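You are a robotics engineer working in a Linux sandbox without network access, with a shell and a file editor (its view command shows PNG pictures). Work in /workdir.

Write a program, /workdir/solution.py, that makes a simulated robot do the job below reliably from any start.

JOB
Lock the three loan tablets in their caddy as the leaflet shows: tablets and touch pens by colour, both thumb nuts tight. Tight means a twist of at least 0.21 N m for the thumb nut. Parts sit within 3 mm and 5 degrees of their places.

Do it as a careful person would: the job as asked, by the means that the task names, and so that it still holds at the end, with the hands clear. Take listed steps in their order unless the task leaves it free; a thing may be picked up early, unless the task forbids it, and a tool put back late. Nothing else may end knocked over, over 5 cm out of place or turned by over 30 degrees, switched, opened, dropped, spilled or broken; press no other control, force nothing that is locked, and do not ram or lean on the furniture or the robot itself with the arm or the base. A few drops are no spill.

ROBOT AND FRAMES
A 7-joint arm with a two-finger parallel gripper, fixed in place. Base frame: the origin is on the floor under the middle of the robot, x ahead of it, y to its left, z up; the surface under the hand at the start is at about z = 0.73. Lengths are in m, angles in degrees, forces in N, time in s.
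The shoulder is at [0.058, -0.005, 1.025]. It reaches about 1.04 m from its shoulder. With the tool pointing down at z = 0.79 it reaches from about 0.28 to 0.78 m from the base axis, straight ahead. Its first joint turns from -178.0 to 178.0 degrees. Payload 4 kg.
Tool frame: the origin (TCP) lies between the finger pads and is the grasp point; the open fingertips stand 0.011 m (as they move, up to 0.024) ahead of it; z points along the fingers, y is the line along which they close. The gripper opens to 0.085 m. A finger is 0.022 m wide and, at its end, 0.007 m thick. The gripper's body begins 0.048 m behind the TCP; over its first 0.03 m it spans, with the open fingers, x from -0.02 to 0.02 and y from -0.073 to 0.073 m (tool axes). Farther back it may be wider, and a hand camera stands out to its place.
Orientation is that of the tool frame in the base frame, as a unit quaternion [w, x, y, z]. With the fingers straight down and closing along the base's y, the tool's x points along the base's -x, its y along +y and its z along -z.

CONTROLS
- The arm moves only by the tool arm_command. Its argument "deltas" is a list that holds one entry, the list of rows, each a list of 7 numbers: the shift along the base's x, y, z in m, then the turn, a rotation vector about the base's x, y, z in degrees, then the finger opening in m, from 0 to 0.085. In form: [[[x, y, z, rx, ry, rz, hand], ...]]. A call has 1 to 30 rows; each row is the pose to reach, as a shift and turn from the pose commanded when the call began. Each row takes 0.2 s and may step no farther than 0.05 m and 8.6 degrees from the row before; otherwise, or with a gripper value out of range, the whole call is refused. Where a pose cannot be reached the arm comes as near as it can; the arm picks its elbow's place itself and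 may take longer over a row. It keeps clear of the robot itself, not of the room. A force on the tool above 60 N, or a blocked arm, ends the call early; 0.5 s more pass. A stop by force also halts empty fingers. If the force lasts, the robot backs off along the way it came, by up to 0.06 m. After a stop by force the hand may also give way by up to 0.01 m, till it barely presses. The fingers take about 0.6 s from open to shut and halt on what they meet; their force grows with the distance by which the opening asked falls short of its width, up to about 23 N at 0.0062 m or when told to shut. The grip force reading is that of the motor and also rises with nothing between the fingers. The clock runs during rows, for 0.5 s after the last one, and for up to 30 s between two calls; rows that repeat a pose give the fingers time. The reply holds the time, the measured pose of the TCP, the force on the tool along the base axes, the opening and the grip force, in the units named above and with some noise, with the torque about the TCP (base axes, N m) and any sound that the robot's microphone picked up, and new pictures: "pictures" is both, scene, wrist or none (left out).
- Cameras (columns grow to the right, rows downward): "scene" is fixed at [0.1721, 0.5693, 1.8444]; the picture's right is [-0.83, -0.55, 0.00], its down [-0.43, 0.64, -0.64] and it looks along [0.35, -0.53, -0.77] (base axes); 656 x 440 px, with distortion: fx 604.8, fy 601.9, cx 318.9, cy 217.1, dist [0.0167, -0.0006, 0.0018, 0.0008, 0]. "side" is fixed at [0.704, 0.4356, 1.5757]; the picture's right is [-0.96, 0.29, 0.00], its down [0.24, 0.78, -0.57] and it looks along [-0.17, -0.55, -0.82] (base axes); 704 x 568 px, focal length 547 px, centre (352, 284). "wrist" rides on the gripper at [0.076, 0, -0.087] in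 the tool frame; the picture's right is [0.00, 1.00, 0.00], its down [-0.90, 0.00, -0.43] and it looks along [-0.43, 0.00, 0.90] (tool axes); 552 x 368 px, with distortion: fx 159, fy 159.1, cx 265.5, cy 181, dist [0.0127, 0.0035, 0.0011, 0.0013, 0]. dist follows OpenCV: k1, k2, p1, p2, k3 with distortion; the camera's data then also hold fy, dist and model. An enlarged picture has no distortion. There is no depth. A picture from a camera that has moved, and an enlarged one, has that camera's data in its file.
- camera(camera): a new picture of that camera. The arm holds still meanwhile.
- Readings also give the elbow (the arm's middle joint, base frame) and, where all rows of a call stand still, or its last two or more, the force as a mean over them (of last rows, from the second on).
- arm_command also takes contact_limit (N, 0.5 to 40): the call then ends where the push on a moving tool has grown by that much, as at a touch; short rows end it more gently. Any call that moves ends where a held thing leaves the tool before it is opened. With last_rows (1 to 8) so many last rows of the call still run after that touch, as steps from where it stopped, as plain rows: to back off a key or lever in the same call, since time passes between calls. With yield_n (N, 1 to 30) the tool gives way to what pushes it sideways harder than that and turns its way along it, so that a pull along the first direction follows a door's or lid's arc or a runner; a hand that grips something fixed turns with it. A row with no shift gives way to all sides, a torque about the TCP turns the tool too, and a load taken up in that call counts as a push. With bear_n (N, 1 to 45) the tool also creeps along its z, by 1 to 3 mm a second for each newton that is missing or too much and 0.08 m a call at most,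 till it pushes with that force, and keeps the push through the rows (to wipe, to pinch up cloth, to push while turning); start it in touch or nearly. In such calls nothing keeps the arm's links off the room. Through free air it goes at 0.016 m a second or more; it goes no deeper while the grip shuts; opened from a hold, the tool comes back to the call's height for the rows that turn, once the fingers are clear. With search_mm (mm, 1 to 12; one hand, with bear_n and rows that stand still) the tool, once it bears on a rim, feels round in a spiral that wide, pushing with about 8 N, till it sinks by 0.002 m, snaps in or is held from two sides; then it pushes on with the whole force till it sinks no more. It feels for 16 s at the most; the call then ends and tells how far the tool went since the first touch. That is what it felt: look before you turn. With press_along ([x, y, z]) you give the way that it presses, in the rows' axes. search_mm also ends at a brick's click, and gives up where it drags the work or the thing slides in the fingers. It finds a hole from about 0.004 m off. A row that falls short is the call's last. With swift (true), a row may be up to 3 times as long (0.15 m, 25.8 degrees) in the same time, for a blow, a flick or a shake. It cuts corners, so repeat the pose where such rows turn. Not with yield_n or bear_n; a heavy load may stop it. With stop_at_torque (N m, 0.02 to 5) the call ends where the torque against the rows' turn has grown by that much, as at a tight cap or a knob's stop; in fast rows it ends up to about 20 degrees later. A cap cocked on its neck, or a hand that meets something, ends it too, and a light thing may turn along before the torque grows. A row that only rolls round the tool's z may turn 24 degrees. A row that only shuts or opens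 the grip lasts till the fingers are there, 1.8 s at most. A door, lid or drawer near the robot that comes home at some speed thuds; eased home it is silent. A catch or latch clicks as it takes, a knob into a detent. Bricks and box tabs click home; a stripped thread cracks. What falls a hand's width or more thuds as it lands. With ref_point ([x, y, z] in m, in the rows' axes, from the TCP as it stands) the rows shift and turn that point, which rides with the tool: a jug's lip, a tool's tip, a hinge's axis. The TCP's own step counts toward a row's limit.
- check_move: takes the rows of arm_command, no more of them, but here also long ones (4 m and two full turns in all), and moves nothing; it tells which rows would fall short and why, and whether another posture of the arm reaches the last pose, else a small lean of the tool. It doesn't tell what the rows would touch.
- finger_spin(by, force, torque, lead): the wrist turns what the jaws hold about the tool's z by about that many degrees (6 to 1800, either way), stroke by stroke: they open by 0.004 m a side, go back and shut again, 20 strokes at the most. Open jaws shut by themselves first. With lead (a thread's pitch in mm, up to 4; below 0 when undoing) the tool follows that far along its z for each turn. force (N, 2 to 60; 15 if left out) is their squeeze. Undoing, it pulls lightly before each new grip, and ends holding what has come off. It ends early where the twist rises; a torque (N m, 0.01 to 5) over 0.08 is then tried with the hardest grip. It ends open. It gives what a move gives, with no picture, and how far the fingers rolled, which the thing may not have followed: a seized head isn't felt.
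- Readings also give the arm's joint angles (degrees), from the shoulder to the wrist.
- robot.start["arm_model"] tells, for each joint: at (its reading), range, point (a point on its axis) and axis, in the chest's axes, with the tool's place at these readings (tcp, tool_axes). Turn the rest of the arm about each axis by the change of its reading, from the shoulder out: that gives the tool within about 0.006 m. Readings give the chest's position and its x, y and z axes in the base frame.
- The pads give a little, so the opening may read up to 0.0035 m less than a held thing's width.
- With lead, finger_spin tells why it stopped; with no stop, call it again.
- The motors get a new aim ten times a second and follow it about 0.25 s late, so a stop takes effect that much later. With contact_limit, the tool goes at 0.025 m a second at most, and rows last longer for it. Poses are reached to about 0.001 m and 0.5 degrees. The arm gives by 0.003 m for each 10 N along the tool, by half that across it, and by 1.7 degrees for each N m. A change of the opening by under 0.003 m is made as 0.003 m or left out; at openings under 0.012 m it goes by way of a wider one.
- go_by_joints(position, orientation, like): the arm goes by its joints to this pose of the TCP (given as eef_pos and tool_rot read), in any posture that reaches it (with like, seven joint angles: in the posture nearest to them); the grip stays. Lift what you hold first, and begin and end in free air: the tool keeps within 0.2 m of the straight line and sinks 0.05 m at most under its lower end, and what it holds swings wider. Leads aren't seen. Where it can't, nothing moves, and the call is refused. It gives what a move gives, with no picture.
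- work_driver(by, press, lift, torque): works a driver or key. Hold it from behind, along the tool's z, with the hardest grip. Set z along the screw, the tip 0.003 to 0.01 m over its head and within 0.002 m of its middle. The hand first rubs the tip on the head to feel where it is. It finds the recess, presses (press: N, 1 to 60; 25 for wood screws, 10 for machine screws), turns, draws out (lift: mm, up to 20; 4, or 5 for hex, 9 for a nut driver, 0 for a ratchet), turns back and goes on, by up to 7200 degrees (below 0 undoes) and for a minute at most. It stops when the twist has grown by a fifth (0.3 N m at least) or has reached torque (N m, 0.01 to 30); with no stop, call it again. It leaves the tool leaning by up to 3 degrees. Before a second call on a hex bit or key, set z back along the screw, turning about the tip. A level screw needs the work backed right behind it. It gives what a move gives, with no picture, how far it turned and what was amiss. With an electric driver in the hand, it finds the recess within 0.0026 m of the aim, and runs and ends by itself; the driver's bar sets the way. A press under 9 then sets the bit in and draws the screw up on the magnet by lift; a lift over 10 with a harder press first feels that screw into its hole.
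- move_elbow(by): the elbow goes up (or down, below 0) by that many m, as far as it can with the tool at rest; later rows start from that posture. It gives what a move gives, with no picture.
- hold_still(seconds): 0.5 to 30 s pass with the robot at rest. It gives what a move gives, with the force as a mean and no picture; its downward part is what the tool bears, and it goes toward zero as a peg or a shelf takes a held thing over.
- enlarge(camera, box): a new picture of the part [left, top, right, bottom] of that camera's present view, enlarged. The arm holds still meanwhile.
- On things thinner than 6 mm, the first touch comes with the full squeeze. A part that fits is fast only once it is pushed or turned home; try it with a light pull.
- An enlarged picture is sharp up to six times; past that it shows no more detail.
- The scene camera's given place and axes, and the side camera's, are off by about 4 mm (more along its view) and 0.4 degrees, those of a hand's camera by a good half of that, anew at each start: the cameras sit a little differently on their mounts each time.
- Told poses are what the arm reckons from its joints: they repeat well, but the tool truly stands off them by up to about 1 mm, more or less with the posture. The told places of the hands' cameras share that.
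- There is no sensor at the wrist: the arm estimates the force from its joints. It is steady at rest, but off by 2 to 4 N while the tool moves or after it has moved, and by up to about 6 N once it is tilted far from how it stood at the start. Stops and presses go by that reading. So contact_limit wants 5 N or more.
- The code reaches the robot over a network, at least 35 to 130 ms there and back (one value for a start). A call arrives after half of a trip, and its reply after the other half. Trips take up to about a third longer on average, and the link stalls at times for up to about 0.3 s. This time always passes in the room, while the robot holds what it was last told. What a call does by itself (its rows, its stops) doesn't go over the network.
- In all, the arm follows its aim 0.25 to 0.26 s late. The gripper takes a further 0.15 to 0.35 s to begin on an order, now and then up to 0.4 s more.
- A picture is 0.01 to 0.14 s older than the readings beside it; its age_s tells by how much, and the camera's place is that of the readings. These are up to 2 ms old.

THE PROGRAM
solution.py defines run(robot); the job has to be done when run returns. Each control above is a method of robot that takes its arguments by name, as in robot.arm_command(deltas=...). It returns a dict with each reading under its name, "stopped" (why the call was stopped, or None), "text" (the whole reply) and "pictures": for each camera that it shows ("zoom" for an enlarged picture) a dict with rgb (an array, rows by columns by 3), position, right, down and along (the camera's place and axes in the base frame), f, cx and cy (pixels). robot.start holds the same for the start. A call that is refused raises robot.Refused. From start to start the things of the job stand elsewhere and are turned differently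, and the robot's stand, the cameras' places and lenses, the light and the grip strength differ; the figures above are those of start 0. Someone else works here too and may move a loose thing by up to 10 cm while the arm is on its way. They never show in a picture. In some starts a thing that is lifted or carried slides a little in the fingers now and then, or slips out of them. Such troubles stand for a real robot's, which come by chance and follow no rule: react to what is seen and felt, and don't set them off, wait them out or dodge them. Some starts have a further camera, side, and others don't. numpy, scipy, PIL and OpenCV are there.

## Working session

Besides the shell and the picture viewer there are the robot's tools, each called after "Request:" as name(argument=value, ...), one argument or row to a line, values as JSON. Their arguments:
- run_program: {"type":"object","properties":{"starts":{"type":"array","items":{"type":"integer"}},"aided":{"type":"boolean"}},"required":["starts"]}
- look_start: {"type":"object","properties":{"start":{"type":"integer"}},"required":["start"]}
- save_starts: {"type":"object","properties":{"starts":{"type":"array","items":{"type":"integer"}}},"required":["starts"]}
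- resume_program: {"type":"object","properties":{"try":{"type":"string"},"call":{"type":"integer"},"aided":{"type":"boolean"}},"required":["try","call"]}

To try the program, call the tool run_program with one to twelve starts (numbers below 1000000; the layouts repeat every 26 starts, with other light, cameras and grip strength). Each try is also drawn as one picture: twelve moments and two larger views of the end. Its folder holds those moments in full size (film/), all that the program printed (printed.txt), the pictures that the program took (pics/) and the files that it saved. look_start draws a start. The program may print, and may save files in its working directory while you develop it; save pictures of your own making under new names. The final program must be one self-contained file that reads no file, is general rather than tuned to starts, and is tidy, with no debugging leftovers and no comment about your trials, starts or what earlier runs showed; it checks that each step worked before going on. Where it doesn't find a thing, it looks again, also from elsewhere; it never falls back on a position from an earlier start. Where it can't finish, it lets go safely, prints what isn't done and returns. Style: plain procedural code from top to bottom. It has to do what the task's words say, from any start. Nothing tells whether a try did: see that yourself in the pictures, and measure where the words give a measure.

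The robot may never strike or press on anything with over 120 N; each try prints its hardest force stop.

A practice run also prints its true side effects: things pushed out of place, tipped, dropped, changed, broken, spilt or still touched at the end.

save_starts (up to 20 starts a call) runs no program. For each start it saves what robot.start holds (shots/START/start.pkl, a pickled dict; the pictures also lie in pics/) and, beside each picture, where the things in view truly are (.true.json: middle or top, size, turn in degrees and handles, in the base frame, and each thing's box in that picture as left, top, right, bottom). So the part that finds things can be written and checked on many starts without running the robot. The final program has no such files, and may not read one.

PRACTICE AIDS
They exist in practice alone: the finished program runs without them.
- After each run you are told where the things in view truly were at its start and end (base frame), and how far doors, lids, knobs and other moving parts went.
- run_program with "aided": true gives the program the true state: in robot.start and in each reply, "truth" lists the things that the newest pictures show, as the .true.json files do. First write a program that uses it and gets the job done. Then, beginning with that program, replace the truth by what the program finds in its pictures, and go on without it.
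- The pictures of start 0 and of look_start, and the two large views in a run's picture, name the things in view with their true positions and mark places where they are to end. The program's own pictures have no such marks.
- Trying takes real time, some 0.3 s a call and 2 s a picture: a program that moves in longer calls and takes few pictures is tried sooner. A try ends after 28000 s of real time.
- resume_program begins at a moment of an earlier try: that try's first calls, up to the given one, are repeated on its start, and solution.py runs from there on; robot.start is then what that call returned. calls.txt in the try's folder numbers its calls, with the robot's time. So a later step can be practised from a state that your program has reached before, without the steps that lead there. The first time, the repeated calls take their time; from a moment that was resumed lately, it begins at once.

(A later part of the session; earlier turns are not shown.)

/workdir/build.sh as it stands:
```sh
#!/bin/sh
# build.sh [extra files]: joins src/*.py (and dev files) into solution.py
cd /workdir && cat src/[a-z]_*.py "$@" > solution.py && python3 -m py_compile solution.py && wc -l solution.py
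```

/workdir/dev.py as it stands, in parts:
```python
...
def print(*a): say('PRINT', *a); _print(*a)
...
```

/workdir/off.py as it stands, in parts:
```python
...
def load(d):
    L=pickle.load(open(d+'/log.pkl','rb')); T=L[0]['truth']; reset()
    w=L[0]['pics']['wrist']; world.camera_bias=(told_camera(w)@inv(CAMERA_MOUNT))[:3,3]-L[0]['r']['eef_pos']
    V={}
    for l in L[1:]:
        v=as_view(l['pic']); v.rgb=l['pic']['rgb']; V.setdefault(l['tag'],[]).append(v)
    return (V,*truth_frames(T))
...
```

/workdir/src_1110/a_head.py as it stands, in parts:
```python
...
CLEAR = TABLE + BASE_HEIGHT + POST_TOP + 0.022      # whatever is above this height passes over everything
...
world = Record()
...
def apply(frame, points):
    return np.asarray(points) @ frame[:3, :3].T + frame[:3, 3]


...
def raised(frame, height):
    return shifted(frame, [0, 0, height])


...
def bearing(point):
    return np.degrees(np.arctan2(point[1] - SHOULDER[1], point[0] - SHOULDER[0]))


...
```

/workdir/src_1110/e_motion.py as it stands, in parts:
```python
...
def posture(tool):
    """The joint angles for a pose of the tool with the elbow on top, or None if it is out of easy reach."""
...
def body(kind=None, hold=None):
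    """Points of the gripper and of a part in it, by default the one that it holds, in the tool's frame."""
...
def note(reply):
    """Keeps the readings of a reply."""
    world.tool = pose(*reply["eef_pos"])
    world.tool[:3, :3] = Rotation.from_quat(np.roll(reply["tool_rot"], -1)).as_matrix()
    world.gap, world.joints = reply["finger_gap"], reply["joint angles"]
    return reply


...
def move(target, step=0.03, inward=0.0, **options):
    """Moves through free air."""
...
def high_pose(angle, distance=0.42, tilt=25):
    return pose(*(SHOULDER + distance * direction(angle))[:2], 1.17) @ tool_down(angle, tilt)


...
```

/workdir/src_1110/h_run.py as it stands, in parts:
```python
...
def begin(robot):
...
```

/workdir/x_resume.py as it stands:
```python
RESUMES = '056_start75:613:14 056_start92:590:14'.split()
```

```bash
cd /workdir && cat src/f_find.py src/f_stray.py
```

```text
# ----------------------------------------------------------------------------------- finding things

def survey(near):
    """Views over the table from high up, beginning on the side of a point."""
    stations = [(angle, 0.42, 25, (127, 30, 403, 214)) for angle in (0, -40, 40, -75, 75)]
    stations += [(angle, 0.33, 5, (127, 30, 403, 214)) for angle in (0, -50, 50)]
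    stations += [(angle, 0.6, 30, (127, 50, 403, 234)) for angle in (-15, 15, -45, 45, -70, 70)]
    for angle, distance, tilt, box in sorted(stations, key=lambda station: abs(station[0] - bearing(near)) + 700 * abs(station[1] - 0.42)):
        if world.held is None:
            world.opening = WIDE
        tool = lifted(high_pose(angle, distance, tilt), body())
        if room(tool) >= 0.02:
            travel(tool)
            world.views.append(enlarged_view(box))
            yield world.views[-1]


def views_round(point):
    """A wide view from above a place where something has been, and then views from elsewhere."""
    look_at(point, height=1.12)
    yield take_view([*point[:2], world.table], 0.2)
    yield from survey(point)


def base_view(base):
    return take_view(corners(base @ pose(-0.014), (0.264, 0.208, 0)))


def fit_base(view, base, reach, spread=(0.005, 0.005, 0.0005, 0, 0, 2)):
    known, world.base = world.base, base
    found = fit(view, base_outline(), base, spread, blockers(view), reach)
    world.base = known
    return found


def spot_base(view):
    """The best fit of the base among the places where its three rings show in a row."""
    rings = np.vstack([circle(PEN_HOLES, row, 0, 0.024, colour) for colour, row in COLOUR_ROWS.items()])
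    rough = [fit(view, rings, raised(frame, BASE_HEIGHT) @ pose(), (0.01, 0.01, 0, 0, 0, 5), reach=0.006).pose
             for frame in spot(view, BASE_PATCHES, range(0, 360, 5), 0.3)[:3]]
    return best_fit(fit_base(view, frame @ pose(PEN_HOLES, yaw=yaw) @ pose(-PEN_HOLES), 0.005, (0.005, 0.005, 0.003, 0, 0, 2))
                    for frame in rough for yaw in (0, -2, 2))


def track_base(reach=0.004):
    """Takes the base's pose from a new picture; tells whether it was still about where it was thought."""
    found = fit_base(base_view(world.base), world.base, reach)
    if found.share > 0.5 and found.support > 0.08:
        world.base = found.pose
        world.base[2, 3] = world.table + BASE_HEIGHT
    return found.share > 0.5


def find_base():
    last = world.base
    for view in survey(np.array([0.5, -0.1, TABLE])) if last is None else views_round(last[:3, 3]):
        found = spot_base(view)
        if found.share > 0.35:
            world.base = found.pose
            look_at(world.base[:3, 3], heading(world.base))
            if track_base(0.006):
                return
            world.base = last
    raise Setback("the caddy's base was not found")


def fit_fingers():
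    set_fingers(0.0)
    view = take_view(apply(world.tool, finger_outline()[:, :3]))
    spread = (0.003, 0.003, 0.003, 0.5, 0.5, 0.5)
    return best_fit(fit(view, finger_outline(), view.tool @ pose(x, y), spread, reach=0.003)
                    for x, y in product((0, -0.004, 0.004), (0, -0.003, 0.003)))


def calibrate():
    """Finds how the hand camera truly sits, from pictures of the base from all sides and of the fingers."""
    sights = []
    for turn, tilt in ((0, 10), (70, 5), (0, 35), (-70, 5)):
        middle = apply(world.base, (-0.014, 0, 0))
        look_at(middle, bearing(middle) + turn, tilt)
        view = base_view(world.base)
        sights.append(best_fit(fit_base(view, world.base @ pose(x, y), 0.005, (0.005, 0.005, 0.005, 0.5, 0.5, 1))
                               for x, y in ((0, 0), (0.004, 0), (-0.004, 0), (0, 0.004), (0, -0.004))))
        if sights[-1].share < 0.6:
            raise Setback("the base is no longer where it was")
    fingers = fit_fingers()
    if fingers.share < 0.7:
        raise Setback("the fingers were not made out")
    base = pose(*world.base[:2, 3], TABLE + BASE_HEIGHT, heading(world.base))

    def eye(change):
        return CAMERA_MOUNT @ nudge(change[6:12]) @ np.diag([1, 1, 1 + change[12], 1])

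    def misfits(change):
        slack = change[13:].reshape(-1, 6)      # the arm stands a little off each told pose
        return np.concatenate([2 * misfit(fingers.edges, fingers.edges.view.tool, eye(change))]
                              + [misfit(sight.edges, base @ nudge(change), nudge(off) @ eye(change)) / 3
                                 for sight, off in zip(sights, slack)])

    spread = [0.01, 0.01, 0.0008, 0, 0, 2, 0.0022, 0.0022, 0.004, 0.25, 0.25, 0.25, 0.007]
    change = solve(misfits, spread + len(sights) * [0.0004, 0.0004, 0.0004, 0.08, 0.08, 0.08], 0.02 / 25)
    world.eye, world.base = eye(change), base @ nudge(change)
    world.table = world.base[2, 3] - BASE_HEIGHT


def fit_part(view, part, frame, solids, reach=0.004, lengthwise=0.004):
    cocked = part.kind is BAR and part.seated       # one end of it may hang on a post
    spread = (0 if part.kind is TABLET else lengthwise, 0.004, 0.005 * cocked, 0, 3 * cocked, 0 if part.kind.turns is ANY_TURN else 2)
    for scope in (0.008 if cocked else reach, 0.002):
        found = fit(view, part_outline(part.kind, part.colour, seen_from(view, frame), part.seated), frame, spread, solids, scope)
        frame = found.pose
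    return found


def ridge(view, part, points, across):
    """The tone at some points of a plate's top edge, and by how much it there stands out from both sides."""
    def tones(aside):
        return np.log(sample(view, view.light, points + aside * across) + 0.01) @ TONES[part.colour or "light"]

    sides = [np.min([tones(side * (part.kind.size[1] / 2 + aside)) for aside in (0.0015, 0.0035, 0.0055)], 0) for side in (-1, 1)]
    return tones(0), tones(0) - np.maximum(*sides)


def overhang(view, part, frame, end):
    """How far an end of a plate's top edge shows beyond its place in a pose."""
    shifts = np.arange(-0.02, 0.02, 0.00025)
    place = plate_end(part.kind, "light", seen_from(view, frame), end)[0][:, :3].mean(0)
    tone, contrast = ridge(view, part, apply(frame, place + np.outer(shifts, [end, 0, 0])), frame[:3, 1])
    alike = tone - np.median(tone[:20]) + 0.6
    return shifts[np.cumsum(np.clip(np.minimum(contrast - 0.19, alike), -0.1, 0.1)).argmax()]


def plate_shows(view, part, frame):
    """Whether a plate's top edge stands out and ends where it should.  A tablet's may run on into its pen's ring."""
    length, _, height = part.kind.size
    _, contrast = ridge(view, part, apply(frame, [(x, 0, height) for x in np.linspace(-0.4, 0.4, 21) * length]), frame[:3, 1])
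    ends = np.array([overhang(view, part, frame, end) for end in (-1, 1)])
    return np.median(contrast) > 0.19 and (abs(ends + 0.001).max() < 0.004 if part.kind is DIVIDER else abs(ends.min()) < 0.007)


def top_of(kind, frame):
    return corners(frame, kind.size)[1::2]


def fit_rack(view, frames):
    return best_fit(fit(view, rack_outline(seen_from(view, frame)), frame, (0.01, 0.01, 0, 0, 0, 3), reach=0.007) for frame in frames)


def spot_rack(view):
    """The pose of the rack if it shows at a place where three coloured tablets stand side by side."""
    for frame in spot(view, RACK_PATCHES, range(0, 180, 4), 0.25)[:8]:
        outward = frame @ pose(yaw=0 if abs(wrap(heading(frame) - bearing(frame[:3, 3]))) < 90 else 180)
        found = fit_rack(view, [outward @ pose(x) for x in (0, -0.012, 0.012, -0.024, 0.024)])
        if found.support > 0.35:
            return found.pose
    return None


def stock_rack(view):
    """Tells the dividers, tablets and pens in the rack apart; false if some are not there."""
    for part, row in zip(parts_of(DIVIDER), RACK_DIVIDERS):
        part.pose = world.rack @ pose(0, row, RACK_FLOOR)
    for kind, place in [(TABLET, (0, row)) for row in RACK_TABLETS] + [(PEN, place) for place in RACK_PENS]:
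        frame = world.rack @ pose(*place, RACK_FLOOR)
        length, width, height = kind.size
        top, face = (np.log(sample(view, view.light, apply(frame, [(x * length, y, height - down) for x in (-0.2, 0, 0.2)])) + 0.002).mean(0)
                     for y, down in ((0, 0.002), (width / 2, 0.02)))
        part = max(parts_of(kind), key=lambda part: top @ TONES[part.colour])
        if top @ TONES[part.colour] > 0.4:
            screen = kind is TABLET and face @ TONES[part.colour] < 0.25 * top @ TONES[part.colour]
            part.pose = frame @ pose(yaw=180 * screen)      # the screen is on a tablet's -y side
    return all(part.pose is not None for part in parts_of(TABLET) + parts_of(PEN))


def find_rack():
    for view in chain(world.views[::-1], survey(np.array([0.5, 0.1, TABLE]))):
        rough = spot_rack(view)
        if rough is not None:
            look_at(apply(rough, (0, 0.1, 0)), heading(rough), height=1.1)
            view = take_view(corners(rough @ pose(0, 0.08), (0.24, 0.27, 0.138)))
            found = fit_rack(view, [rough @ pose(x, y) for x, y in product(np.linspace(-0.03, 0.03, 7), (0, -0.008, 0.008))])
            if found.support > 0.45:
                world.rack = found.pose
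                if stock_rack(view):
                    return
                world.rack = None
    raise Setback("the rack with the tablets was not found")


def spot_loose(view, part):
    """Fits of a loose part wherever its colour and size show, best first, leaving out known things and other kits."""
    kind = part.kind
    taken = surroundings(part)
    frames = [frame for frame in spot(view, LOOSE_PATCHES[kind.name], range(0, 180, 4) if kind is BAR else (0,), 0.3)
              if norm((frame - world.rack)[:3, 3]) < KIT_RADIUS and clearance(apply(frame, [(0, 0, kind.size[2] / 2)]), taken) > 0.004]
    return sorted((fit_part(view, part, frame, [], 0.008 if kind is BAR else 0.005) for frame in frames[:25]), key=lambda found: -found.support)


def inspect(part, frame):
    """The pose of a part as its top shows it near a place under the camera, or None if it is not there."""
    view = take_view(top_of(part.kind, frame), 0.02)
    solids = blockers(view, part)
    if part.kind in PLATES:
        fits = (fit_part(view, part, frame @ pose(0, aside), solids, reach)
                for aside, reach in ((0, 0.004), (0, 0.002), (0.003, 0.002), (-0.003, 0.002), (0.007, 0.004), (-0.007, 0.004)))
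        return next((found.pose for found in fits if found.share > 0.4 and plate_shows(view, part, found.pose)), None)
    found = fit_part(view, part, frame, solids)
    if found.share < 0.7:
        found = best_fit([found, *(fit_part(view, part, frame @ pose(*0.007 * direction(angle)), solids) for angle in range(0, 360, 45))])
    if found.share < 0.7 and part.kind.name in LOOSE_PATCHES and not part.seated:
        found = best_fit([found, *spot_loose(view, part)])
    return found.pose if found.share > 0.6 else None


def inspect_place(part, frame):
    """Looks down on a place outside the caddy."""
    part.seated = False
    look_at(frame[:3, 3], None if part.kind.turns is ANY_TURN else heading(frame))
    return inspect(part, frame)


def inspect_seat(part):
    """Looks down on a part's seat; a pen from a little aside, so that its top stands out from its ring."""
    part.seated = True
    for _ in range(2):
        seat = world.base @ part.seat
        look_at(apply(seat, (0.06 if part.kind is PEN else 0, 0, 0)), heading(world.base))
        if track_base():
            break
        find_base()
    seat = raised(world.base @ part.seat, max(0, part.rise))
    found = inspect(part, seat)
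    part.seated = found is not None and found[2, 3] < seat[2, 3] + 0.0035
    return found


def search(part, views):
    """Looks for a loose part in some views and checks each likely place from above."""
    tried = []
    for view in views:
        for found in spot_loose(view, part)[:3]:
            if found.support > 0.52 and all(norm(found.pose[:3, 3] - place) > 0.015 for place in tried):
                tried.append(found.pose[:3, 3])
                confirmed = inspect_place(part, found.pose)
                if confirmed is not None:
                    return confirmed
    return None


# ------------------------------------------------------------------------ finding a part that fell

def tone_of(part):
    return part.colour or {DIVIDER.name: "pale", SLEEVE.name: "dark", BAR.name: "red", NUT.name: "yellow"}[part.kind.name]


def hull_points(kind):
    """The corners of the convex body of a part, as far as it has the part's colour."""
    length, width, height = kind.size
    if kind.turns is ANY_TURN:
        feet = [(0, 0.018), (NUT_HUB, width)] if kind is NUT else [(PEN_TIP * (kind is PEN), width)]
        return np.vstack([circle(0, 0, z, diameter, "dark")[:, :3] for z, diameter in [*feet, (height, width)]])
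    if kind is BAR:
        return corners(np.eye(4), kind.size)
    foot = kind.corner if kind is TABLET else 0.003
    return np.array([(end * (length / 2 - bend + bend * np.cos(angle)), y, z + up * bend * (np.sin(angle) - 1))
                     for end, y, angle in product((-1, 1), (-width / 2, width / 2), np.linspace(0, np.pi / 2, 7))
                     for z, up, bend in ((height, 1, kind.corner), (0, -1, foot))])


def silhouette(part, camera):
    """The outline of a part in any pose, for a camera at this place in the part's frame."""
    points = hull_points(part.kind)
    rays = (points - camera) / norm(points - camera, axis=1)[:, None]
    flat = rays @ np.linalg.svd(rays.mean(0)[None])[2][1:].T
    ring = cv2.convexHull(flat.astype(np.float32), returnPoints=False).ravel()
    ring = np.append(ring, ring[0])
    way = np.append(0, np.cumsum(norm(np.diff(flat[ring], axis=0), axis=1)))
    stations = np.linspace(0, way[-1], 160, endpoint=False)
    places = np.array([np.interp(stations, way, column) for column in points[ring].T]).T
    along = np.diff(points[ring], axis=0)[np.searchsorted(way, stations, "right") - 1]
    out = np.cross(along, places - camera)
    out *= np.sign(((places - points.mean(0)) * out).sum(1))[:, None]
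    return np.hstack([places, along / norm(along, axis=1)[:, None], out / norm(out, axis=1)[:, None], np.tile(TONES[tone_of(part)], (160, 1))])


def evidence(view, part):
    """How much each pixel speaks for the part (up to 0.5) or against it, given what else is known to show there."""
    red, green, blue = np.log(view.light + 0.002).transpose(2, 0, 1)
    if part.kind is DIVIDER:
        table = green > np.median(green)
        cool = cv2.GaussianBlur(blue - red, (0, 0), 1.5)
        likeness = np.minimum.reduce([(cool - np.median(cool[table]) - 0.14) / 0.2, (green - np.median(green[table]) + 0.9) / 0.4,
                                      (0.35 - abs(red - green - 0.1)) / 0.2])
    elif part.kind is SLEEVE:
        likeness = (np.median(green) - np.maximum(red, blue) - 1.2) / 0.6
    else:
        likeness = colour_maps(view)[tone_of(part)] - 0.5
    height, width = green.shape
    pixels = np.array([(column, row, 1) for row in np.arange(1.5, height, 4) for column in np.arange(1.5, width, 4)])
    points = apply(view.tool @ world.eye, pixels @ inv(view.lens).T)
    alike = [block(place_of(other), other.kind.size) for other in world.parts
             if other is not part and place_of(other) is not None and tone_of(other) == tone_of(part)]

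    def shown(solids):
        mask = np.isfinite(first_hit(view, points, solids)).reshape(len(range(2, height + 1, 4)), -1).astype(np.uint8)
        return cv2.resize(cv2.dilate(mask, np.ones((2, 2))), (width, height), interpolation=cv2.INTER_LINEAR) > 0

    hiding = [solid for solid in blockers(view, part) if np.max(apply(solid[0], np.atleast_2d(solid[2]))[:, 2]) > TABLE + 0.04]
    gain = np.clip(likeness, -0.5, 0.5)
    gain[shown(hiding) & (gain < 0)] = 0
    gain[shown([*alike, *furniture()[3:], hiding[-1]])] = 0
    return gain.astype(np.float32)


def cover(part, views, gains, centres, turns):
    """For many poses of a part's middle at once: how much evidence its body covers in the views."""
    length, width, height = part.kind.size
    size = np.array([length, width, height - PEN_TIP * (part.kind is PEN)])
    counts = np.maximum(1, np.round(size / np.prod(size) ** (1 / 3) * 3.6)).astype(int)
    inside = np.array(list(product(*[(np.arange(count) + 0.5) / count - 0.5 for count in counts]))) * size
    points = (centres[:, None] + inside @ turns.transpose(0, 2, 1)).reshape(-1, 3)
    total = 0
    for view, gain in zip(views, gains):
        columns, rows = project(view, points).astype(np.float32).T.reshape(2, len(centres), -1)
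        rays = centres - seen_from(view, np.eye(4))
        area = abs(np.einsum("ni,nij->nj", rays / norm(rays, axis=1)[:, None], turns)) @ (1 / size) * size.min()
        total = total + area * cv2.remap(gain, columns, rows, cv2.INTER_LINEAR).mean(1)
    return total / len(views)


def guess_pose(part, views, gains, pixel):
    """The pose that best explains a patch of colour round a pixel of the first view, found by random search."""
    random, count = np.random.default_rng(0), 600
    length, width, height = part.kind.size
    camera = views[0].tool @ world.eye
    ray = camera[:3, :3] @ inv(views[0].lens) @ [*pixel, 1]
    centres = camera[:3, 3] + np.outer((world.table + random.uniform(0, 0.09, count) - camera[2, 3]) / ray[2], ray)
    turns = Rotation.random(count, random).as_matrix()
    for scatter in np.geomspace(1, 0.04, 24):
        best = np.argsort(-cover(part, views, gains, centres, turns))[:count // 10]
        centres, turns = np.repeat(centres[best], 10, 0), np.repeat(turns[best], 10, 0)
        steps = scatter * random.normal(size=(count, 6)) * (np.arange(count) % 10 > 0)[:, None]
        centres = centres + steps[:, :3] * 0.08 * max(part.kind.size)
        turns = Rotation.from_rotvec(steps[:, 3:] * 0.3).as_matrix() @ turns
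        centres[:, 2] = np.maximum(centres[:, 2], world.table + abs(turns[:, 2]) @ part.kind.size / 2 - 0.006)
    frame = pose(*centres[0])
    frame[:3, :3] = turns[0]
    return frame


def fit_stray(part, views, frame, reach=0.006):
    """Moves a pose until the part's silhouette lies on the edges of all the views."""
    middle = pose(z=part.kind.size[2] / 2)
    spread = (0.005, 0.005, 0.005, 5, 5, 0 if part.kind.turns is ANY_TURN else 5)

    def moved(change):
        return frame @ middle @ nudge(change) @ inv(middle)

    for scope in np.minimum(reach, (reach, 0.004, 0.002, 0.001)):
        outlines = [silhouette(part, seen_from(view, frame)) for view in views]
        visible = [outline[in_sight(view, apply(frame, outline[:, :3]), blockers(view, part))] for view, outline in zip(views, outlines)]
        edges = [find_edges(view, outline, frame, scope) for view, outline in zip(views, visible) if len(outline)]
        if not edges:
            return Record(pose=frame, share=0.0, support=0.0)
        frame = moved(solve(lambda change: np.concatenate([misfit(found, moved(change)) for found in edges]), spread, scope))
    count = sum((abs(misfit(found, frame)) < np.maximum(0.0005, 0.7 * norm(found.across, axis=1))).sum() for found in edges)
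    return Record(pose=frame, share=count / sum(map(len, visible)), support=count / sum(map(len, outlines)))


def tip_darkness(views, frame):
    """How dark the place is at which a pen in this pose has its tip."""
    return np.mean([sample(view, colour_maps(view)["dark"], apply(frame, [(0, 0, 0.006), (0, 0, 0.009)])) for view in views])


def spot_stray(part, views):
    """Fits of a part in any pose to the largest patches of its colour that are not accounted for, best first."""
    gains = [evidence(view, part) for view in views]
    fits = []
    for first in range(len(views)):
        order = np.roll(np.arange(len(views)), -first)
        _, _, stats, middles = cv2.connectedComponentsWithStats(cv2.morphologyEx((gains[first] > 0.1).astype(np.uint8), cv2.MORPH_OPEN, np.ones((3, 3))))
        sides = np.sort(part.kind.size)[1:] * views[first].lens[0, 0] / 0.32
        for index in np.argsort(abs(np.log(stats[1:, 4] / np.prod(sides))))[:3] + 1:
            middle = guess_pose(part, [views[k] for k in order], [gains[k] for k in order], middles[index])
            ends = [middle @ pose(roll=roll) @ pose(z=-(part.kind.size[2] + PEN_TIP * (part.kind is PEN)) / 2) for roll in (0, 180)]
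            both = [fit_stray(part, views, frame) for frame in ends]
            fits.append(max(both, key=lambda found: tip_darkness(views, found.pose) if part.kind is PEN else found.support))
    return sorted(fits, key=lambda found: -found.support)


def views_about(points, aside):
    """Views of some points from above and from three sides."""
    views = []
    for x, y in ((0, 0), (0, aside), (0, -aside), (-aside, 0)):
        with suppress(Setback):
            look_at(points.mean(0) + world.rack[:3, :3] @ [x, y, 0])
            views.append(take_view(points, 0.015))
    return views


def settle(kind, frame):
    """Takes out of a fitted pose what cannot be seen or cannot be: a round part's roll, which of two like
    ends is the top, and a slight lean of something that stands on a flat face."""
    middle, axis = middle_of(kind, frame), frame[:3, 2]
    if kind is DIVIDER:
        return frame if frame[2, 1] < 0 else frame @ pose(yaw=180)      # its y side is underneath
    if kind is BAR and abs(axis[2]) > 0.99:
        return pose(*middle[:2], ground(middle), heading(frame))
    if kind in (SLEEVE, NUT) and abs(axis[2]) > 0.8:
        hub_up = kind is NUT and apply(frame, (0, 0, NUT_WHEEL))[2] < ground(middle) + kind.size[2] / 2
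        return pose(*middle[:2], ground(middle) + hub_up * kind.size[2], roll=hub_up * 180)
    if kind.turns is not ANY_TURN:
        return frame
    if axis[2] < -0.5 or kind is SLEEVE and axis @ (SHOULDER - middle) < 0:
        axis = -axis
    return pose(*middle, np.degrees(np.arctan2(axis[1], axis[0])), np.degrees(np.arccos(axis[2]))) @ pose(z=-kind.size[2] / 2)


def inspect_stray(part, frame):
    """The pose of a part that leans or lies near a pose, from close views, or None if it is not there."""
    views = views_about(corners(frame, part.kind.size), 0.12)
    found = fit_stray(part, views, fit_stray(part, views, settle(part.kind, frame)).pose, 0.002)
    return settle(part.kind, found.pose) if found.share > 0.55 and found.support > 0.3 else None


def search_stray(part, places):
    """Looks round some places for a part in any pose."""
    for place in places:
        views = views_about(corners(pose(*place[:2], world.table), (0.33, 0.33, 0.1)), 0.17)
        for rough in spot_stray(part, views)[:2]:
            found = inspect_stray(part, rough.pose) if rough.support > 0.18 else None
            if found is not None:
                return found
    return None


def locate(part):
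    """Makes sure where a part is: where it was last seen, in its seat, standing anywhere or fallen over."""
    last, found = part.pose, None
    if last is not None and not part.seated:
        found = inspect_place(part, last) if upright(last) else inspect_stray(part, last)
    if last is not None and found is None:
        found = inspect_seat(part)
    if found is None and part.kind.name in LOOSE_PATCHES:
        found = search(part, chain(world.views[::-1], survey(world.rack[:3, 3])) if last is None else views_round(last[:3, 3]))
    if found is not None and part.fell is not None and upright(found):
        closer = inspect_stray(part, found)     # only views from aside tell whether it leans or has turned over
        if closer is not None and not (part.seated and upright(closer)):
            found, part.seated = closer, False
    if found is None:
        origin = apply(world.rack, (-0.05, 0.15, 0)) if last is None else last[:3, 3]
        middle = origin if part.fell is None else part.fell
        around = [middle + 0.22 * direction(bearing(middle) + angle) for angle in (180, 90, 270, 135, 225)]
        found = search_stray(part, [middle, origin, world.base[:3, 3], *around])
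    if found is None:
        raise Lost("it was not found")
    part.pose = found
```

```bash
cd /workdir && ls runs/060_start111 && cat dev.py && python3 - <<'E'
import pickle,numpy as np
for i in range(26):
    s=pickle.load(open(f'shots/{i}/start.pkl','rb'))
    print(i, np.round(s['eef_pos'],3), np.round(s['tool_rot'],2), s['joint angles'])
E
```

```text
calls.txt
dev.txt
film
film.png
log.pkl
pics
printed.txt
solution.py


# ---- development logging (not part of the final program)
import pickle, time, traceback
np.set_printoptions(precision=1, suppress=True, linewidth=200)
LOG = []
TRACK = 1
OUT = open('dev.txt', 'w')
def say(*a):
    OUT.write('%6.1f ' % getattr(world, 'clock', 0) + ' '.join(str(x) for x in a) + '\n'); OUT.flush()
def dif(a, b):
    d = inv(b) @ a; return np.r_[d[:3, 3] * 1000, np.degrees(np.arctan2(d[1, 0], d[0, 0]))]
NAMES = {'divider': 'divider', 'tablet': 'loan tablet', 'touch pen': 'touch pen', 'sleeve': 'spacer sleeve', 'lock bar': 'lock bar', 'thumb nut': 'thumb nut'}
def true_off(kind, frame):
    c = apply(frame, (0, 0, kind.size[2] / 2))
    ts = [t for t in world.truth or [] if t['name'] == NAMES[kind.name]]
    world.off = np.zeros(4)
    if not ts: return ''
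    t = min(ts, key=lambda t: norm(t['centre'] - c))
    world.off = np.r_[(t['centre'] - c) @ frame[:3, :3] * 1000, t['tilt'] - np.degrees(np.arccos(min(1, frame[2, 2])))]
    return 'TRUE %s tilt %s' % ((t['centre'] - c) @ frame[:3, :3] * 1000, t['tilt'])
class Spy:
    def __init__(self, robot): self.robot, self.start, self.Refused, self.n = robot, robot.start, robot.Refused, 0
    def __getattr__(self, name):
        def call(**kw):
            r = getattr(self.robot, name)(**kw); self.n += 1
            if 'clock' in r: world.clock = r['clock']; world.reply = r
            if r.get('truth') and name in ('enlarge', 'camera'): world.truth = r['truth']
            if 'heard' in r.get('text', ''): say('   SOUND #%d' % self.n, [l for l in r['text'].split('\n') if 'heard' in l])
            if TRACK and r.get('truth') and getattr(world, 'held', None) is not None and not world.held.seated and name == 'arm_command':
                c = r
                world.truth = c['truth']; note(r)
                text = true_off(world.held.kind, world.tool @ inv(world.hold)); now = world.off
                if TRACK > 1 or norm(now - getattr(world, 'was', 0 * now)) > 1.9:
                    say('      SLID #%d' % self.n, world.held.kind.name, [f.name for f in traceback.extract_stack() if f.name not in ('outer', 'call', 'send', 'glide')][-3:], 'z %.0f' % (1000 * world.tool[2, 3]), text, r['ft_force'], r['finger_gap'])
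                    world.was = now
            if getattr(world, 'held', None) is None: world.was = np.zeros(4)
            if name == 'enlarge': world.pic = r['pictures']['zoom']
            if r.get('stopped') or 'search_mm' in kw:
                say('   #%d' % self.n, name, [l for l in r['text'].split('\n') if not l.startswith(('clock', 'eef', 'tool_rot', 'ft_', 'finger_', 'joint', 'elbow', 'chest', 'truth'))][:4])
            return r
        return call
def spy(name, after=None, before=None):
    inner = globals()[name]
    def outer(*a, **k):
        if before: before(*a, **k)
        t = time.process_time()
        r = inner(*a, **k)
        world.took = time.process_time() - t
        if after: after(r, *a, **k)
        return r
    globals()[name] = outer
def _view(v, box):
    v.n = len(LOG); v.rgb = world.pic['rgb']
    stack = [f.name for f in traceback.extract_stack() if f.name not in ('outer', '_view', 'take_view', 'base_view', 'run', '<genexpr>', '<module>')]
    LOG.append(dict(tag='/'.join(stack[-2:]), rgb=world.pic['rgb'], lens=v.lens, tool=v.tool, eye=world.eye.copy(), gap=world.gap, truth=world.truth, call=world.robot.n, fits=[],
                    base=None if world.base is None else world.base.copy(), rack=world.rack, table=world.table, hold=world.hold, held=None if world.held is None else [p is world.held for p in world.parts].index(True),
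                    parts=[(p.pose, p.seated) for p in world.parts]))
spy('enlarged_view', _view)
def _fit(r, view, outline, frame, spread, solids=(), reach=0):
    LOG[view.n]['fits'].append((r.share, outline.astype(np.float32), r.pose, None if r.edges is None else (r.edges.pixels.astype(np.float32), misfit(r.edges, r.pose).astype(np.float32))))
    LOG[view.n]['fits'] = sorted(LOG[view.n]['fits'], key=lambda f: -f[0])[:4]
spy('fit', _fit)
spy('fit_base', lambda r, view, base, *a: say('   v%d base' % view.n, dif(r.pose, base), '%.2f' % r.share) if len(a) == 1 else None)
def _part(r, view, part, frame, solids, *a):
    kind = part.kind
    if solids: say('   v%d' % view.n, kind.name, dif(r.pose, frame), '%.2f' % r.share, true_off(kind, r.pose))
spy('fit_part', _part)
def _cal(r):
    e = inv(CAMERA_MOUNT) @ world.eye; f = norm(e[:3, 2])
    say('calibrated', e[:3, 3] * 1000, np.round(Rotation.from_matrix(e[:3, :3] / [1, 1, f]).as_rotvec(degrees=True), 2).tolist(), 'f %.2f%% table %.1f' % (100 * f - 100, 1000 * (world.table - TABLE)), 'cpu %.1f' % world.took)
spy('calibrate', _cal)
spy('find_base', lambda r: say('base', world.base[:3, 3] * 1000, round(heading(world.base), 1), 'cpu %.1f' % world.took))
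spy('find_rack', lambda r: say('rack', world.rack[:3, 3] * 1000, round(heading(world.rack), 1), 'cpu %.1f' % world.took))
spy('spot_rack', lambda r, view: say('   v%d spot rack' % view.n, r is not None))
spy('spot_base', lambda r, view: say('   v%d spot base %.2f' % (view.n, r.share)))
spy('spot_loose', lambda r, view, part: say('   v%d spot' % view.n, part.kind.name, [(round(float(f.share), 2), (f.pose[:2, 3] * 1000).astype(int).tolist()) for f in r[:4]]))
spy('scoop', before=lambda part, g: say('  SCOOP', g.choice, g.opening, g.next.choice, g.next.start, 'ease %.1f' % g.ease))
spy('grasp', before=lambda part, g: say('  grip', g.choice, g.start, g.seat, 'ease %.1f' % g.ease))
spy('choose_press', lambda r, part, slide, solids: say('  PRESS', None if r is None else ((inv(world.rack) @ r)[:3, 3] * 1000, round(heading(r) - heading(world.rack)), np.round(57.3 * r[2, 0])), 'to', apply(inv(world.rack) @ slide(1), middle_of(part.kind, part.pose)) * 1000, round(heading(slide(1)))))
spy('make_room', lambda r, part: say('  SLID TO', apply(inv(world.rack), middle_of(part.kind, part.pose)) * 1000, 'cpu %.1f' % world.took))
spy('fit_stray', lambda r, part, views, frame, *a: say('   v%d stray' % views[0].n, part.kind.name, apply(inv(world.rack), middle_of(part.kind, r.pose)) * 1000, 'axis', (inv(world.rack) @ r.pose)[:3, 2] * 57.3, '%.2f %.2f' % (r.share, r.support), true_off(part.kind, r.pose)) if a else None)
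spy('spot_stray', lambda r, part, views: say('   v%d spot stray' % views[0].n, [((apply(inv(world.rack), middle_of(part.kind, f.pose)) * 1000).astype(int).tolist(), round(float(f.support), 2)) for f in r[:3]], 'cpu %.1f' % world.took))
spy('install', before=lambda part: say('INSTALL', part.kind.name, part.colour, part.seat[:2, 3] * 1000, 'call', world.robot.n))
spy('grasp', lambda r, part, g: say('  taken gap', world.gap, 'hold', (world.hold - world.grip.hold)[:3, 3] * 1000, 'F', world.reply['finger_force'], 'call', world.robot.n))
spy('lower', lambda r, frame, step: say('   lowered, left %.1f' % (1000 * r), (inv(frame) @ world.tool @ inv(world.hold))[:2, 3] * 1000, 'F', world.reply['ft_force'], 'call', world.robot.n))
def _base(r, *a):
    if world.held is not None: say('   held', true_off(world.held.kind, world.tool @ inv(world.hold)), 'q', world.joints)
spy('track_base', _base)
spy('slot_in', lambda r, kind, seat: say('  slot_in', r, 'left %.1f' % (1000 * height_over(seat))))
spy('wiggle_down', lambda r, start, depth, *a: say('   wiggled, left %.1f' % (1000 * (world.tool[2, 3] - carry_to(start)[2, 3] + depth)), r, world.reply['ft_force']))
spy('square_up', lambda r, part, stand: say('  SQUARED', (world.hold - world.grip.hold)[:3, 3] * 1000, true_off(part.kind, world.tool @ inv(world.hold))))
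spy('pads_slip', lambda r, seat, *a: say('  SLIP', r))
def nut_truth(seat):
    T = world.reply.get('truth')
    if not T: return ''
    n = [t for t in T if t['name'] == 'thumb nut' and norm(t['centre'] - seat[:3, 3]) < 0.03]; b = [t for t in T if t['name'] == 'caddy base']
    return 'nut %s base %s' % ([(t['yaw'], t['centre'][2]) for t in n], [(t['centre'][:2], t['yaw']) for t in b])
spy('stroke_of', lambda r, part: say('  stroke', r))
spy('turn_round', lambda r, seat, angle, height, **k: say('   turned to %.0f h %.1f' % (angle_round(seat, angle), 1000 * height), 'FIRED' if r else '-', round(float(k.get('stop_at_torque', 0)), 2), world.reply['ft_force'], world.gap, nut_truth(seat), 'q', np.round(world.joints).astype(int).tolist()) if world.opening == 0 else say('   back to %.0f' % angle_round(seat, angle), (inv(seat) @ world.tool @ inv(world.hold))[:3, 3] * 1000, world.reply['ft_force'], nut_truth(seat), 'q', np.round(world.joints).astype(int).tolist(), world.reply['elbow']))
def stroke_end(): return getattr(world, 'ends', (0, 999))[1]
spy('stroke_of', lambda r, part: setattr(world, 'ends', r))
_move = move
def move(target, *a, **k):
    try: return _move(target, *a, **k)
    except Setback as e:
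        say('   MOVE FAILED', e, 'off', (world.tool - target)[:3, 3] * 1000, turn_between(target, world.tool), 'q', world.joints, 'wanted', posture(target), 'F', world.reply['ft_force'], 'at', target[:3, 3] * 1000); raise
def _letgo():
    world.last = world.held
    world.truth = world.reply.get('truth')
    if world.held.seated: say('   before release', true_off(world.held.kind, world.base @ world.held.seat))
def _letgone(r):
    world.truth = world.reply.get('truth')
    if world.last.seated: say('   after release', true_off(world.last.kind, world.base @ world.last.seat))
spy('let_go', _letgone, _letgo)
spy('put_back', before=lambda part: say('  PUT BACK'))
_print = print
def print(*a): say('PRINT', *a); _print(*a)
_run = run
def run(robot):
    world.truth = robot.start.get('truth')
    try: _run(Spy(robot))
    except Exception: print(traceback.format_exc()[-900:])
    say('END'); pickle.dump(LOG, open('log.pkl', 'wb'))
0 [ 0.468 -0.277  1.029] [0. 0. 1. 0.] [-16.7, 27.3, 28.8, 76.6, -13.0, 79.3, -134.8]
1 [0.499 0.094 0.999] [0. 0. 1. 0.] [-19.6, 29.4, -49.4, 87.4, 22.8, 73.7, 147.4]
2 [0.392 0.338 1.037] [0. 0. 1. 0.] [48.4, 23.2, 4.7, 78.9, -1.9, 78.0, 136.3]
3 [0.414 0.306 0.984] [0. 0. 1. 0.] [34.3, 25.1, -9.6, 86.5, 4.4, 68.8, 135.3]
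4 [0.339 0.31  0.989] [0. 0. 1. 0.] [47.5, 17.9, -0.5, 95.8, 0.1, 66.3, 131.9]
5 [ 0.459 -0.022  1.041] [0. 0. 1. 0.] [125.9, -51.2, 74.6, 93.7, 49.6, 99.6, 131.4]
6 [0.535 0.265 0.991] [0. 0. 1. 0.] [14.4, 37.4, -28.4, 68.1, 17.1, 78.5, 138.9]
7 [0.434 0.151 1.078] [0. 0. 1. 0.] [-20.6, 23.2, -63.2, 84.5, 20.6, 84.9, 137.5]
8 [ 0.368 -0.276  1.033] [0. 0. 1. 0.] [-34.7, 15.3, 9.6, 91.2, -2.6, 73.7, -135.2]
9 [0.285 0.363 1.032] [0. 0. 1. 0.] [56.3, 17.3, -2.4, 88.5, 0.8, 74.2, 121.2]
10 [0.203 0.413 1.01 ] [0. 0. 1. 0.] [66.8, 19.6, -5.5, 89.6, 1.9, 70.9, 107.4]
11 [ 0.437 -0.144  1.049] [0. 0. 1. 0.] [2.4, 14.1, 30.6, 91.3, -7.4, 76.5, -151.0]
12 [0.298 0.363 1.011] [0. 0. 1. 0.] [52.5, 19.1, -5.7, 89.9, 2.0, 71.1, 121.5]
13 [0.403 0.331 1.007] [ 0. -0.  1.  0.] [38.5, 25.0, -8.1, 82.0, 3.5, 73.2, 133.2]
14 [0.306 0.343 1.054] [0. 0. 1. 0.] [53.0, 15.9, -1.6, 86.3, 0.5, 77.8, 125.2]
15 [ 0.364 -0.324  1.048] [ 0. -0.  1. -0.] [-45.5, 18.9, 2.1, 83.1, -0.6, 78.0, -132.3]
16 [0.402 0.365 0.982] [0. 0. 1. 0.] [47.0, 28.8, 0.4, 80.1, -0.2, 71.0, 133.5]
17 [ 0.469 -0.275  1.015] [ 0.  0.  1. -0.] [-17.2, 27.5, 27.4, 78.5, -12.6, 76.9, -135.2]
18 [ 0.161 -0.434  0.99 ] [0. 0. 1. 0.] [-76.3, 21.4, 1.2, 90.4, -0.4, 68.2, -102.5]
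19 [0.312 0.339 1.03 ] [0. 0. 1. 0.] [51.9, 16.6, -1.8, 89.7, 0.5, 73.6, 126.3]
20 [0.54  0.058 1.006] [0. 0. 1. 0.] [-23.7, 35.5, -54.1, 79.4, 28.5, 79.5, 149.6]
21 [0.429 0.239 1.085] [0. 0. 1. 0.] [19.0, 19.0, -20.0, 77.6, 6.4, 84.5, 141.3]
22 [ 0.458 -0.041  1.051] [0. 0. 1. 0.] [121.2, -45.0, 80.1, 92.3, 44.5, 95.3, 140.0]
23 [ 0.539 -0.068  1.016] [0. 0. 1. 0.] [18.6, 29.1, 44.0, 80.5, -20.2, 78.5, -154.2]
24 [ 0.54  -0.138  0.978] [0. 0. 1. 0.] [8.9, 32.6, 42.1, 81.8, -22.1, 74.0, -145.3]
25 [0.455 0.027 1.022] [ 0. -0.  1.  0.] [-45.7, 41.2, -89.3, 93.9, 41.3, 86.6, 133.8]
```

```bash
cd /workdir && cat runs/060_start111/printed.txt; cat off.py; cat res.sh; cat sub.py
```

```text
Looking again, as it found no way there; nothing moved
Looking again, as it found no way there; nothing moved
Stopped at it found no way there; nothing moved.
Not done: divider, divider, divider, divider, pink tablet, teal tablet, yellow tablet, pink touch pen, teal touch pen, yellow touch pen, sleeve, sleeve, lock bar, thumb nut, thumb nut
import pickle,glob,sys,time
exec(''.join(open(f).read() for f in sorted(glob.glob('/workdir/src/[a-z]_*.py'))))
from tile import tile
np.set_printoptions(precision=2,suppress=True,linewidth=200)
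def dif(a,b):
    d=inv(b)@a; return np.r_[d[:3,3]*1000,np.degrees(np.arctan2(d[1,0],d[0,0]))]
def truth_frames(T):
    g=lambda n:[t for t in T if t['name']==n]
    b=g('caddy base')[0]; tb=pose(*b['centre'][:2],.756,b['yaw']+90)@pose(.014)
    tabs=g('loan tablet'); tr=pose(*np.mean([t['centre'] for t in tabs],0)[:2],.73,(tabs[0]['yaw']+180)%180-90)
    return g,tb,tr
def reset():
    world.eye=CAMERA_MOUNT.copy(); world.table=TABLE; world.rack=world.base=world.held=world.hold=None; world.parts=list_parts(); world.tried=[]; world.gap=world.opening=WIDE
def load(d):
    L=pickle.load(open(d+'/log.pkl','rb')); T=L[0]['truth']; reset()
    w=L[0]['pics']['wrist']; world.camera_bias=(told_camera(w)@inv(CAMERA_MOUNT))[:3,3]-L[0]['r']['eef_pos']
    V={}
    for l in L[1:]:
        v=as_view(l['pic']); v.rgb=l['pic']['rgb']; V.setdefault(l['tag'],[]).append(v)
    return (V,*truth_frames(T))
def draw(v,outline,frame,solids=(),k=2,col=(0,255,0),im=None):
    if im is None: im=cv2.resize(v.rgb[:,:,::-1],None,fx=k,fy=k,interpolation=cv2.INTER_CUBIC)
    P=apply(frame,outline[:,:3]); s=in_sight(v,P,solids)
    for q,o in zip(project(v,P),s):
        if abs(q).max()<3000: cv2.circle(im,(int((k*q[0]+(k-1)/2)*8),int((k*q[1]+(k-1)/2)*8)),7,col if o else (0,0,255),-1,cv2.LINE_AA,3)
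    return im
#!/bin/sh
# res.sh "folder:call:index ..." [file]: builds a program that installs one part from any of these resumed moments
echo "RESUMES = '$1'.split()" > /workdir/x_resume.py
sh /workdir/build.sh dev.py rs.py x_resume.py ${2:-x.py}
import re
def sub(f,a,b):
    f=f if '/' in f or f.endswith('.py') else sorted(__import__('glob').glob('/workdir/src/%s*.py'%(f if len(f)>1 else f+'_')))[0]
    s=open(f).read(); assert s.count(a)==1,(f,a,s.count(a)); open(f,'w').write(s.replace(a,b))
def func(f,name,new):
    """replaces a top-level function"""
    f=f if '/' in f or f.endswith('.py') else sorted(__import__('glob').glob('/workdir/src/%s*.py'%(f if len(f)>1 else f+'_')))[0]
    s=open(f).read(); m=re.search(r'^def %s\(.*?(?=^(?:def |# ---|@|[A-Z_]+ = )|\Z)'%name,s,re.S|re.M); assert m,name
    open(f,'w').write(s[:m.start()]+(new.strip('\n')+'\n\n\n' if new.strip() else '')+s[m.end():])
```

```bash
cd /workdir && cat > xgo.py <<'E'

def run(robot):
    begin(robot)
    print(np.round(world.tool[:3,3],3), world.joints)
    def go(target, like=True):
        orientation = np.roll(Rotation.from_matrix(target[:3, :3]).as_quat(), 1)
        try:
            kw = dict(like=posture(target)) if like else {}
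            r = note(robot.go_by_joints(position=target[:3, 3].tolist(), orientation=orientation.tolist(), **kw)); world.aim = world.tool
            print('ok', world.joints, np.round(posture(target)), r['clock']); return True
        except robot.Refused as e:
            print('refused', e, np.round(posture(target))); return False
    move(raised(world.aim, np.clip(1.1 - world.aim[2, 3], 0, CLEAR + 0.06 - apply(world.aim, body())[:, 2].min()).clip(0)))
    print(np.round(world.tool[:3,3],3), world.joints)
    b = bearing(world.tool[:3, 3])
    if not go(high_pose(b, tilt=10)):
        try: move(high_pose(b, tilt=10))
        except Setback as e: print(e)
        print('moved', world.joints)
        go(high_pose(b, 0.46, tilt=10))
        go(high_pose(b, tilt=10))
E
sh build.sh xgo.py
```

```text
1888 solution.py
```

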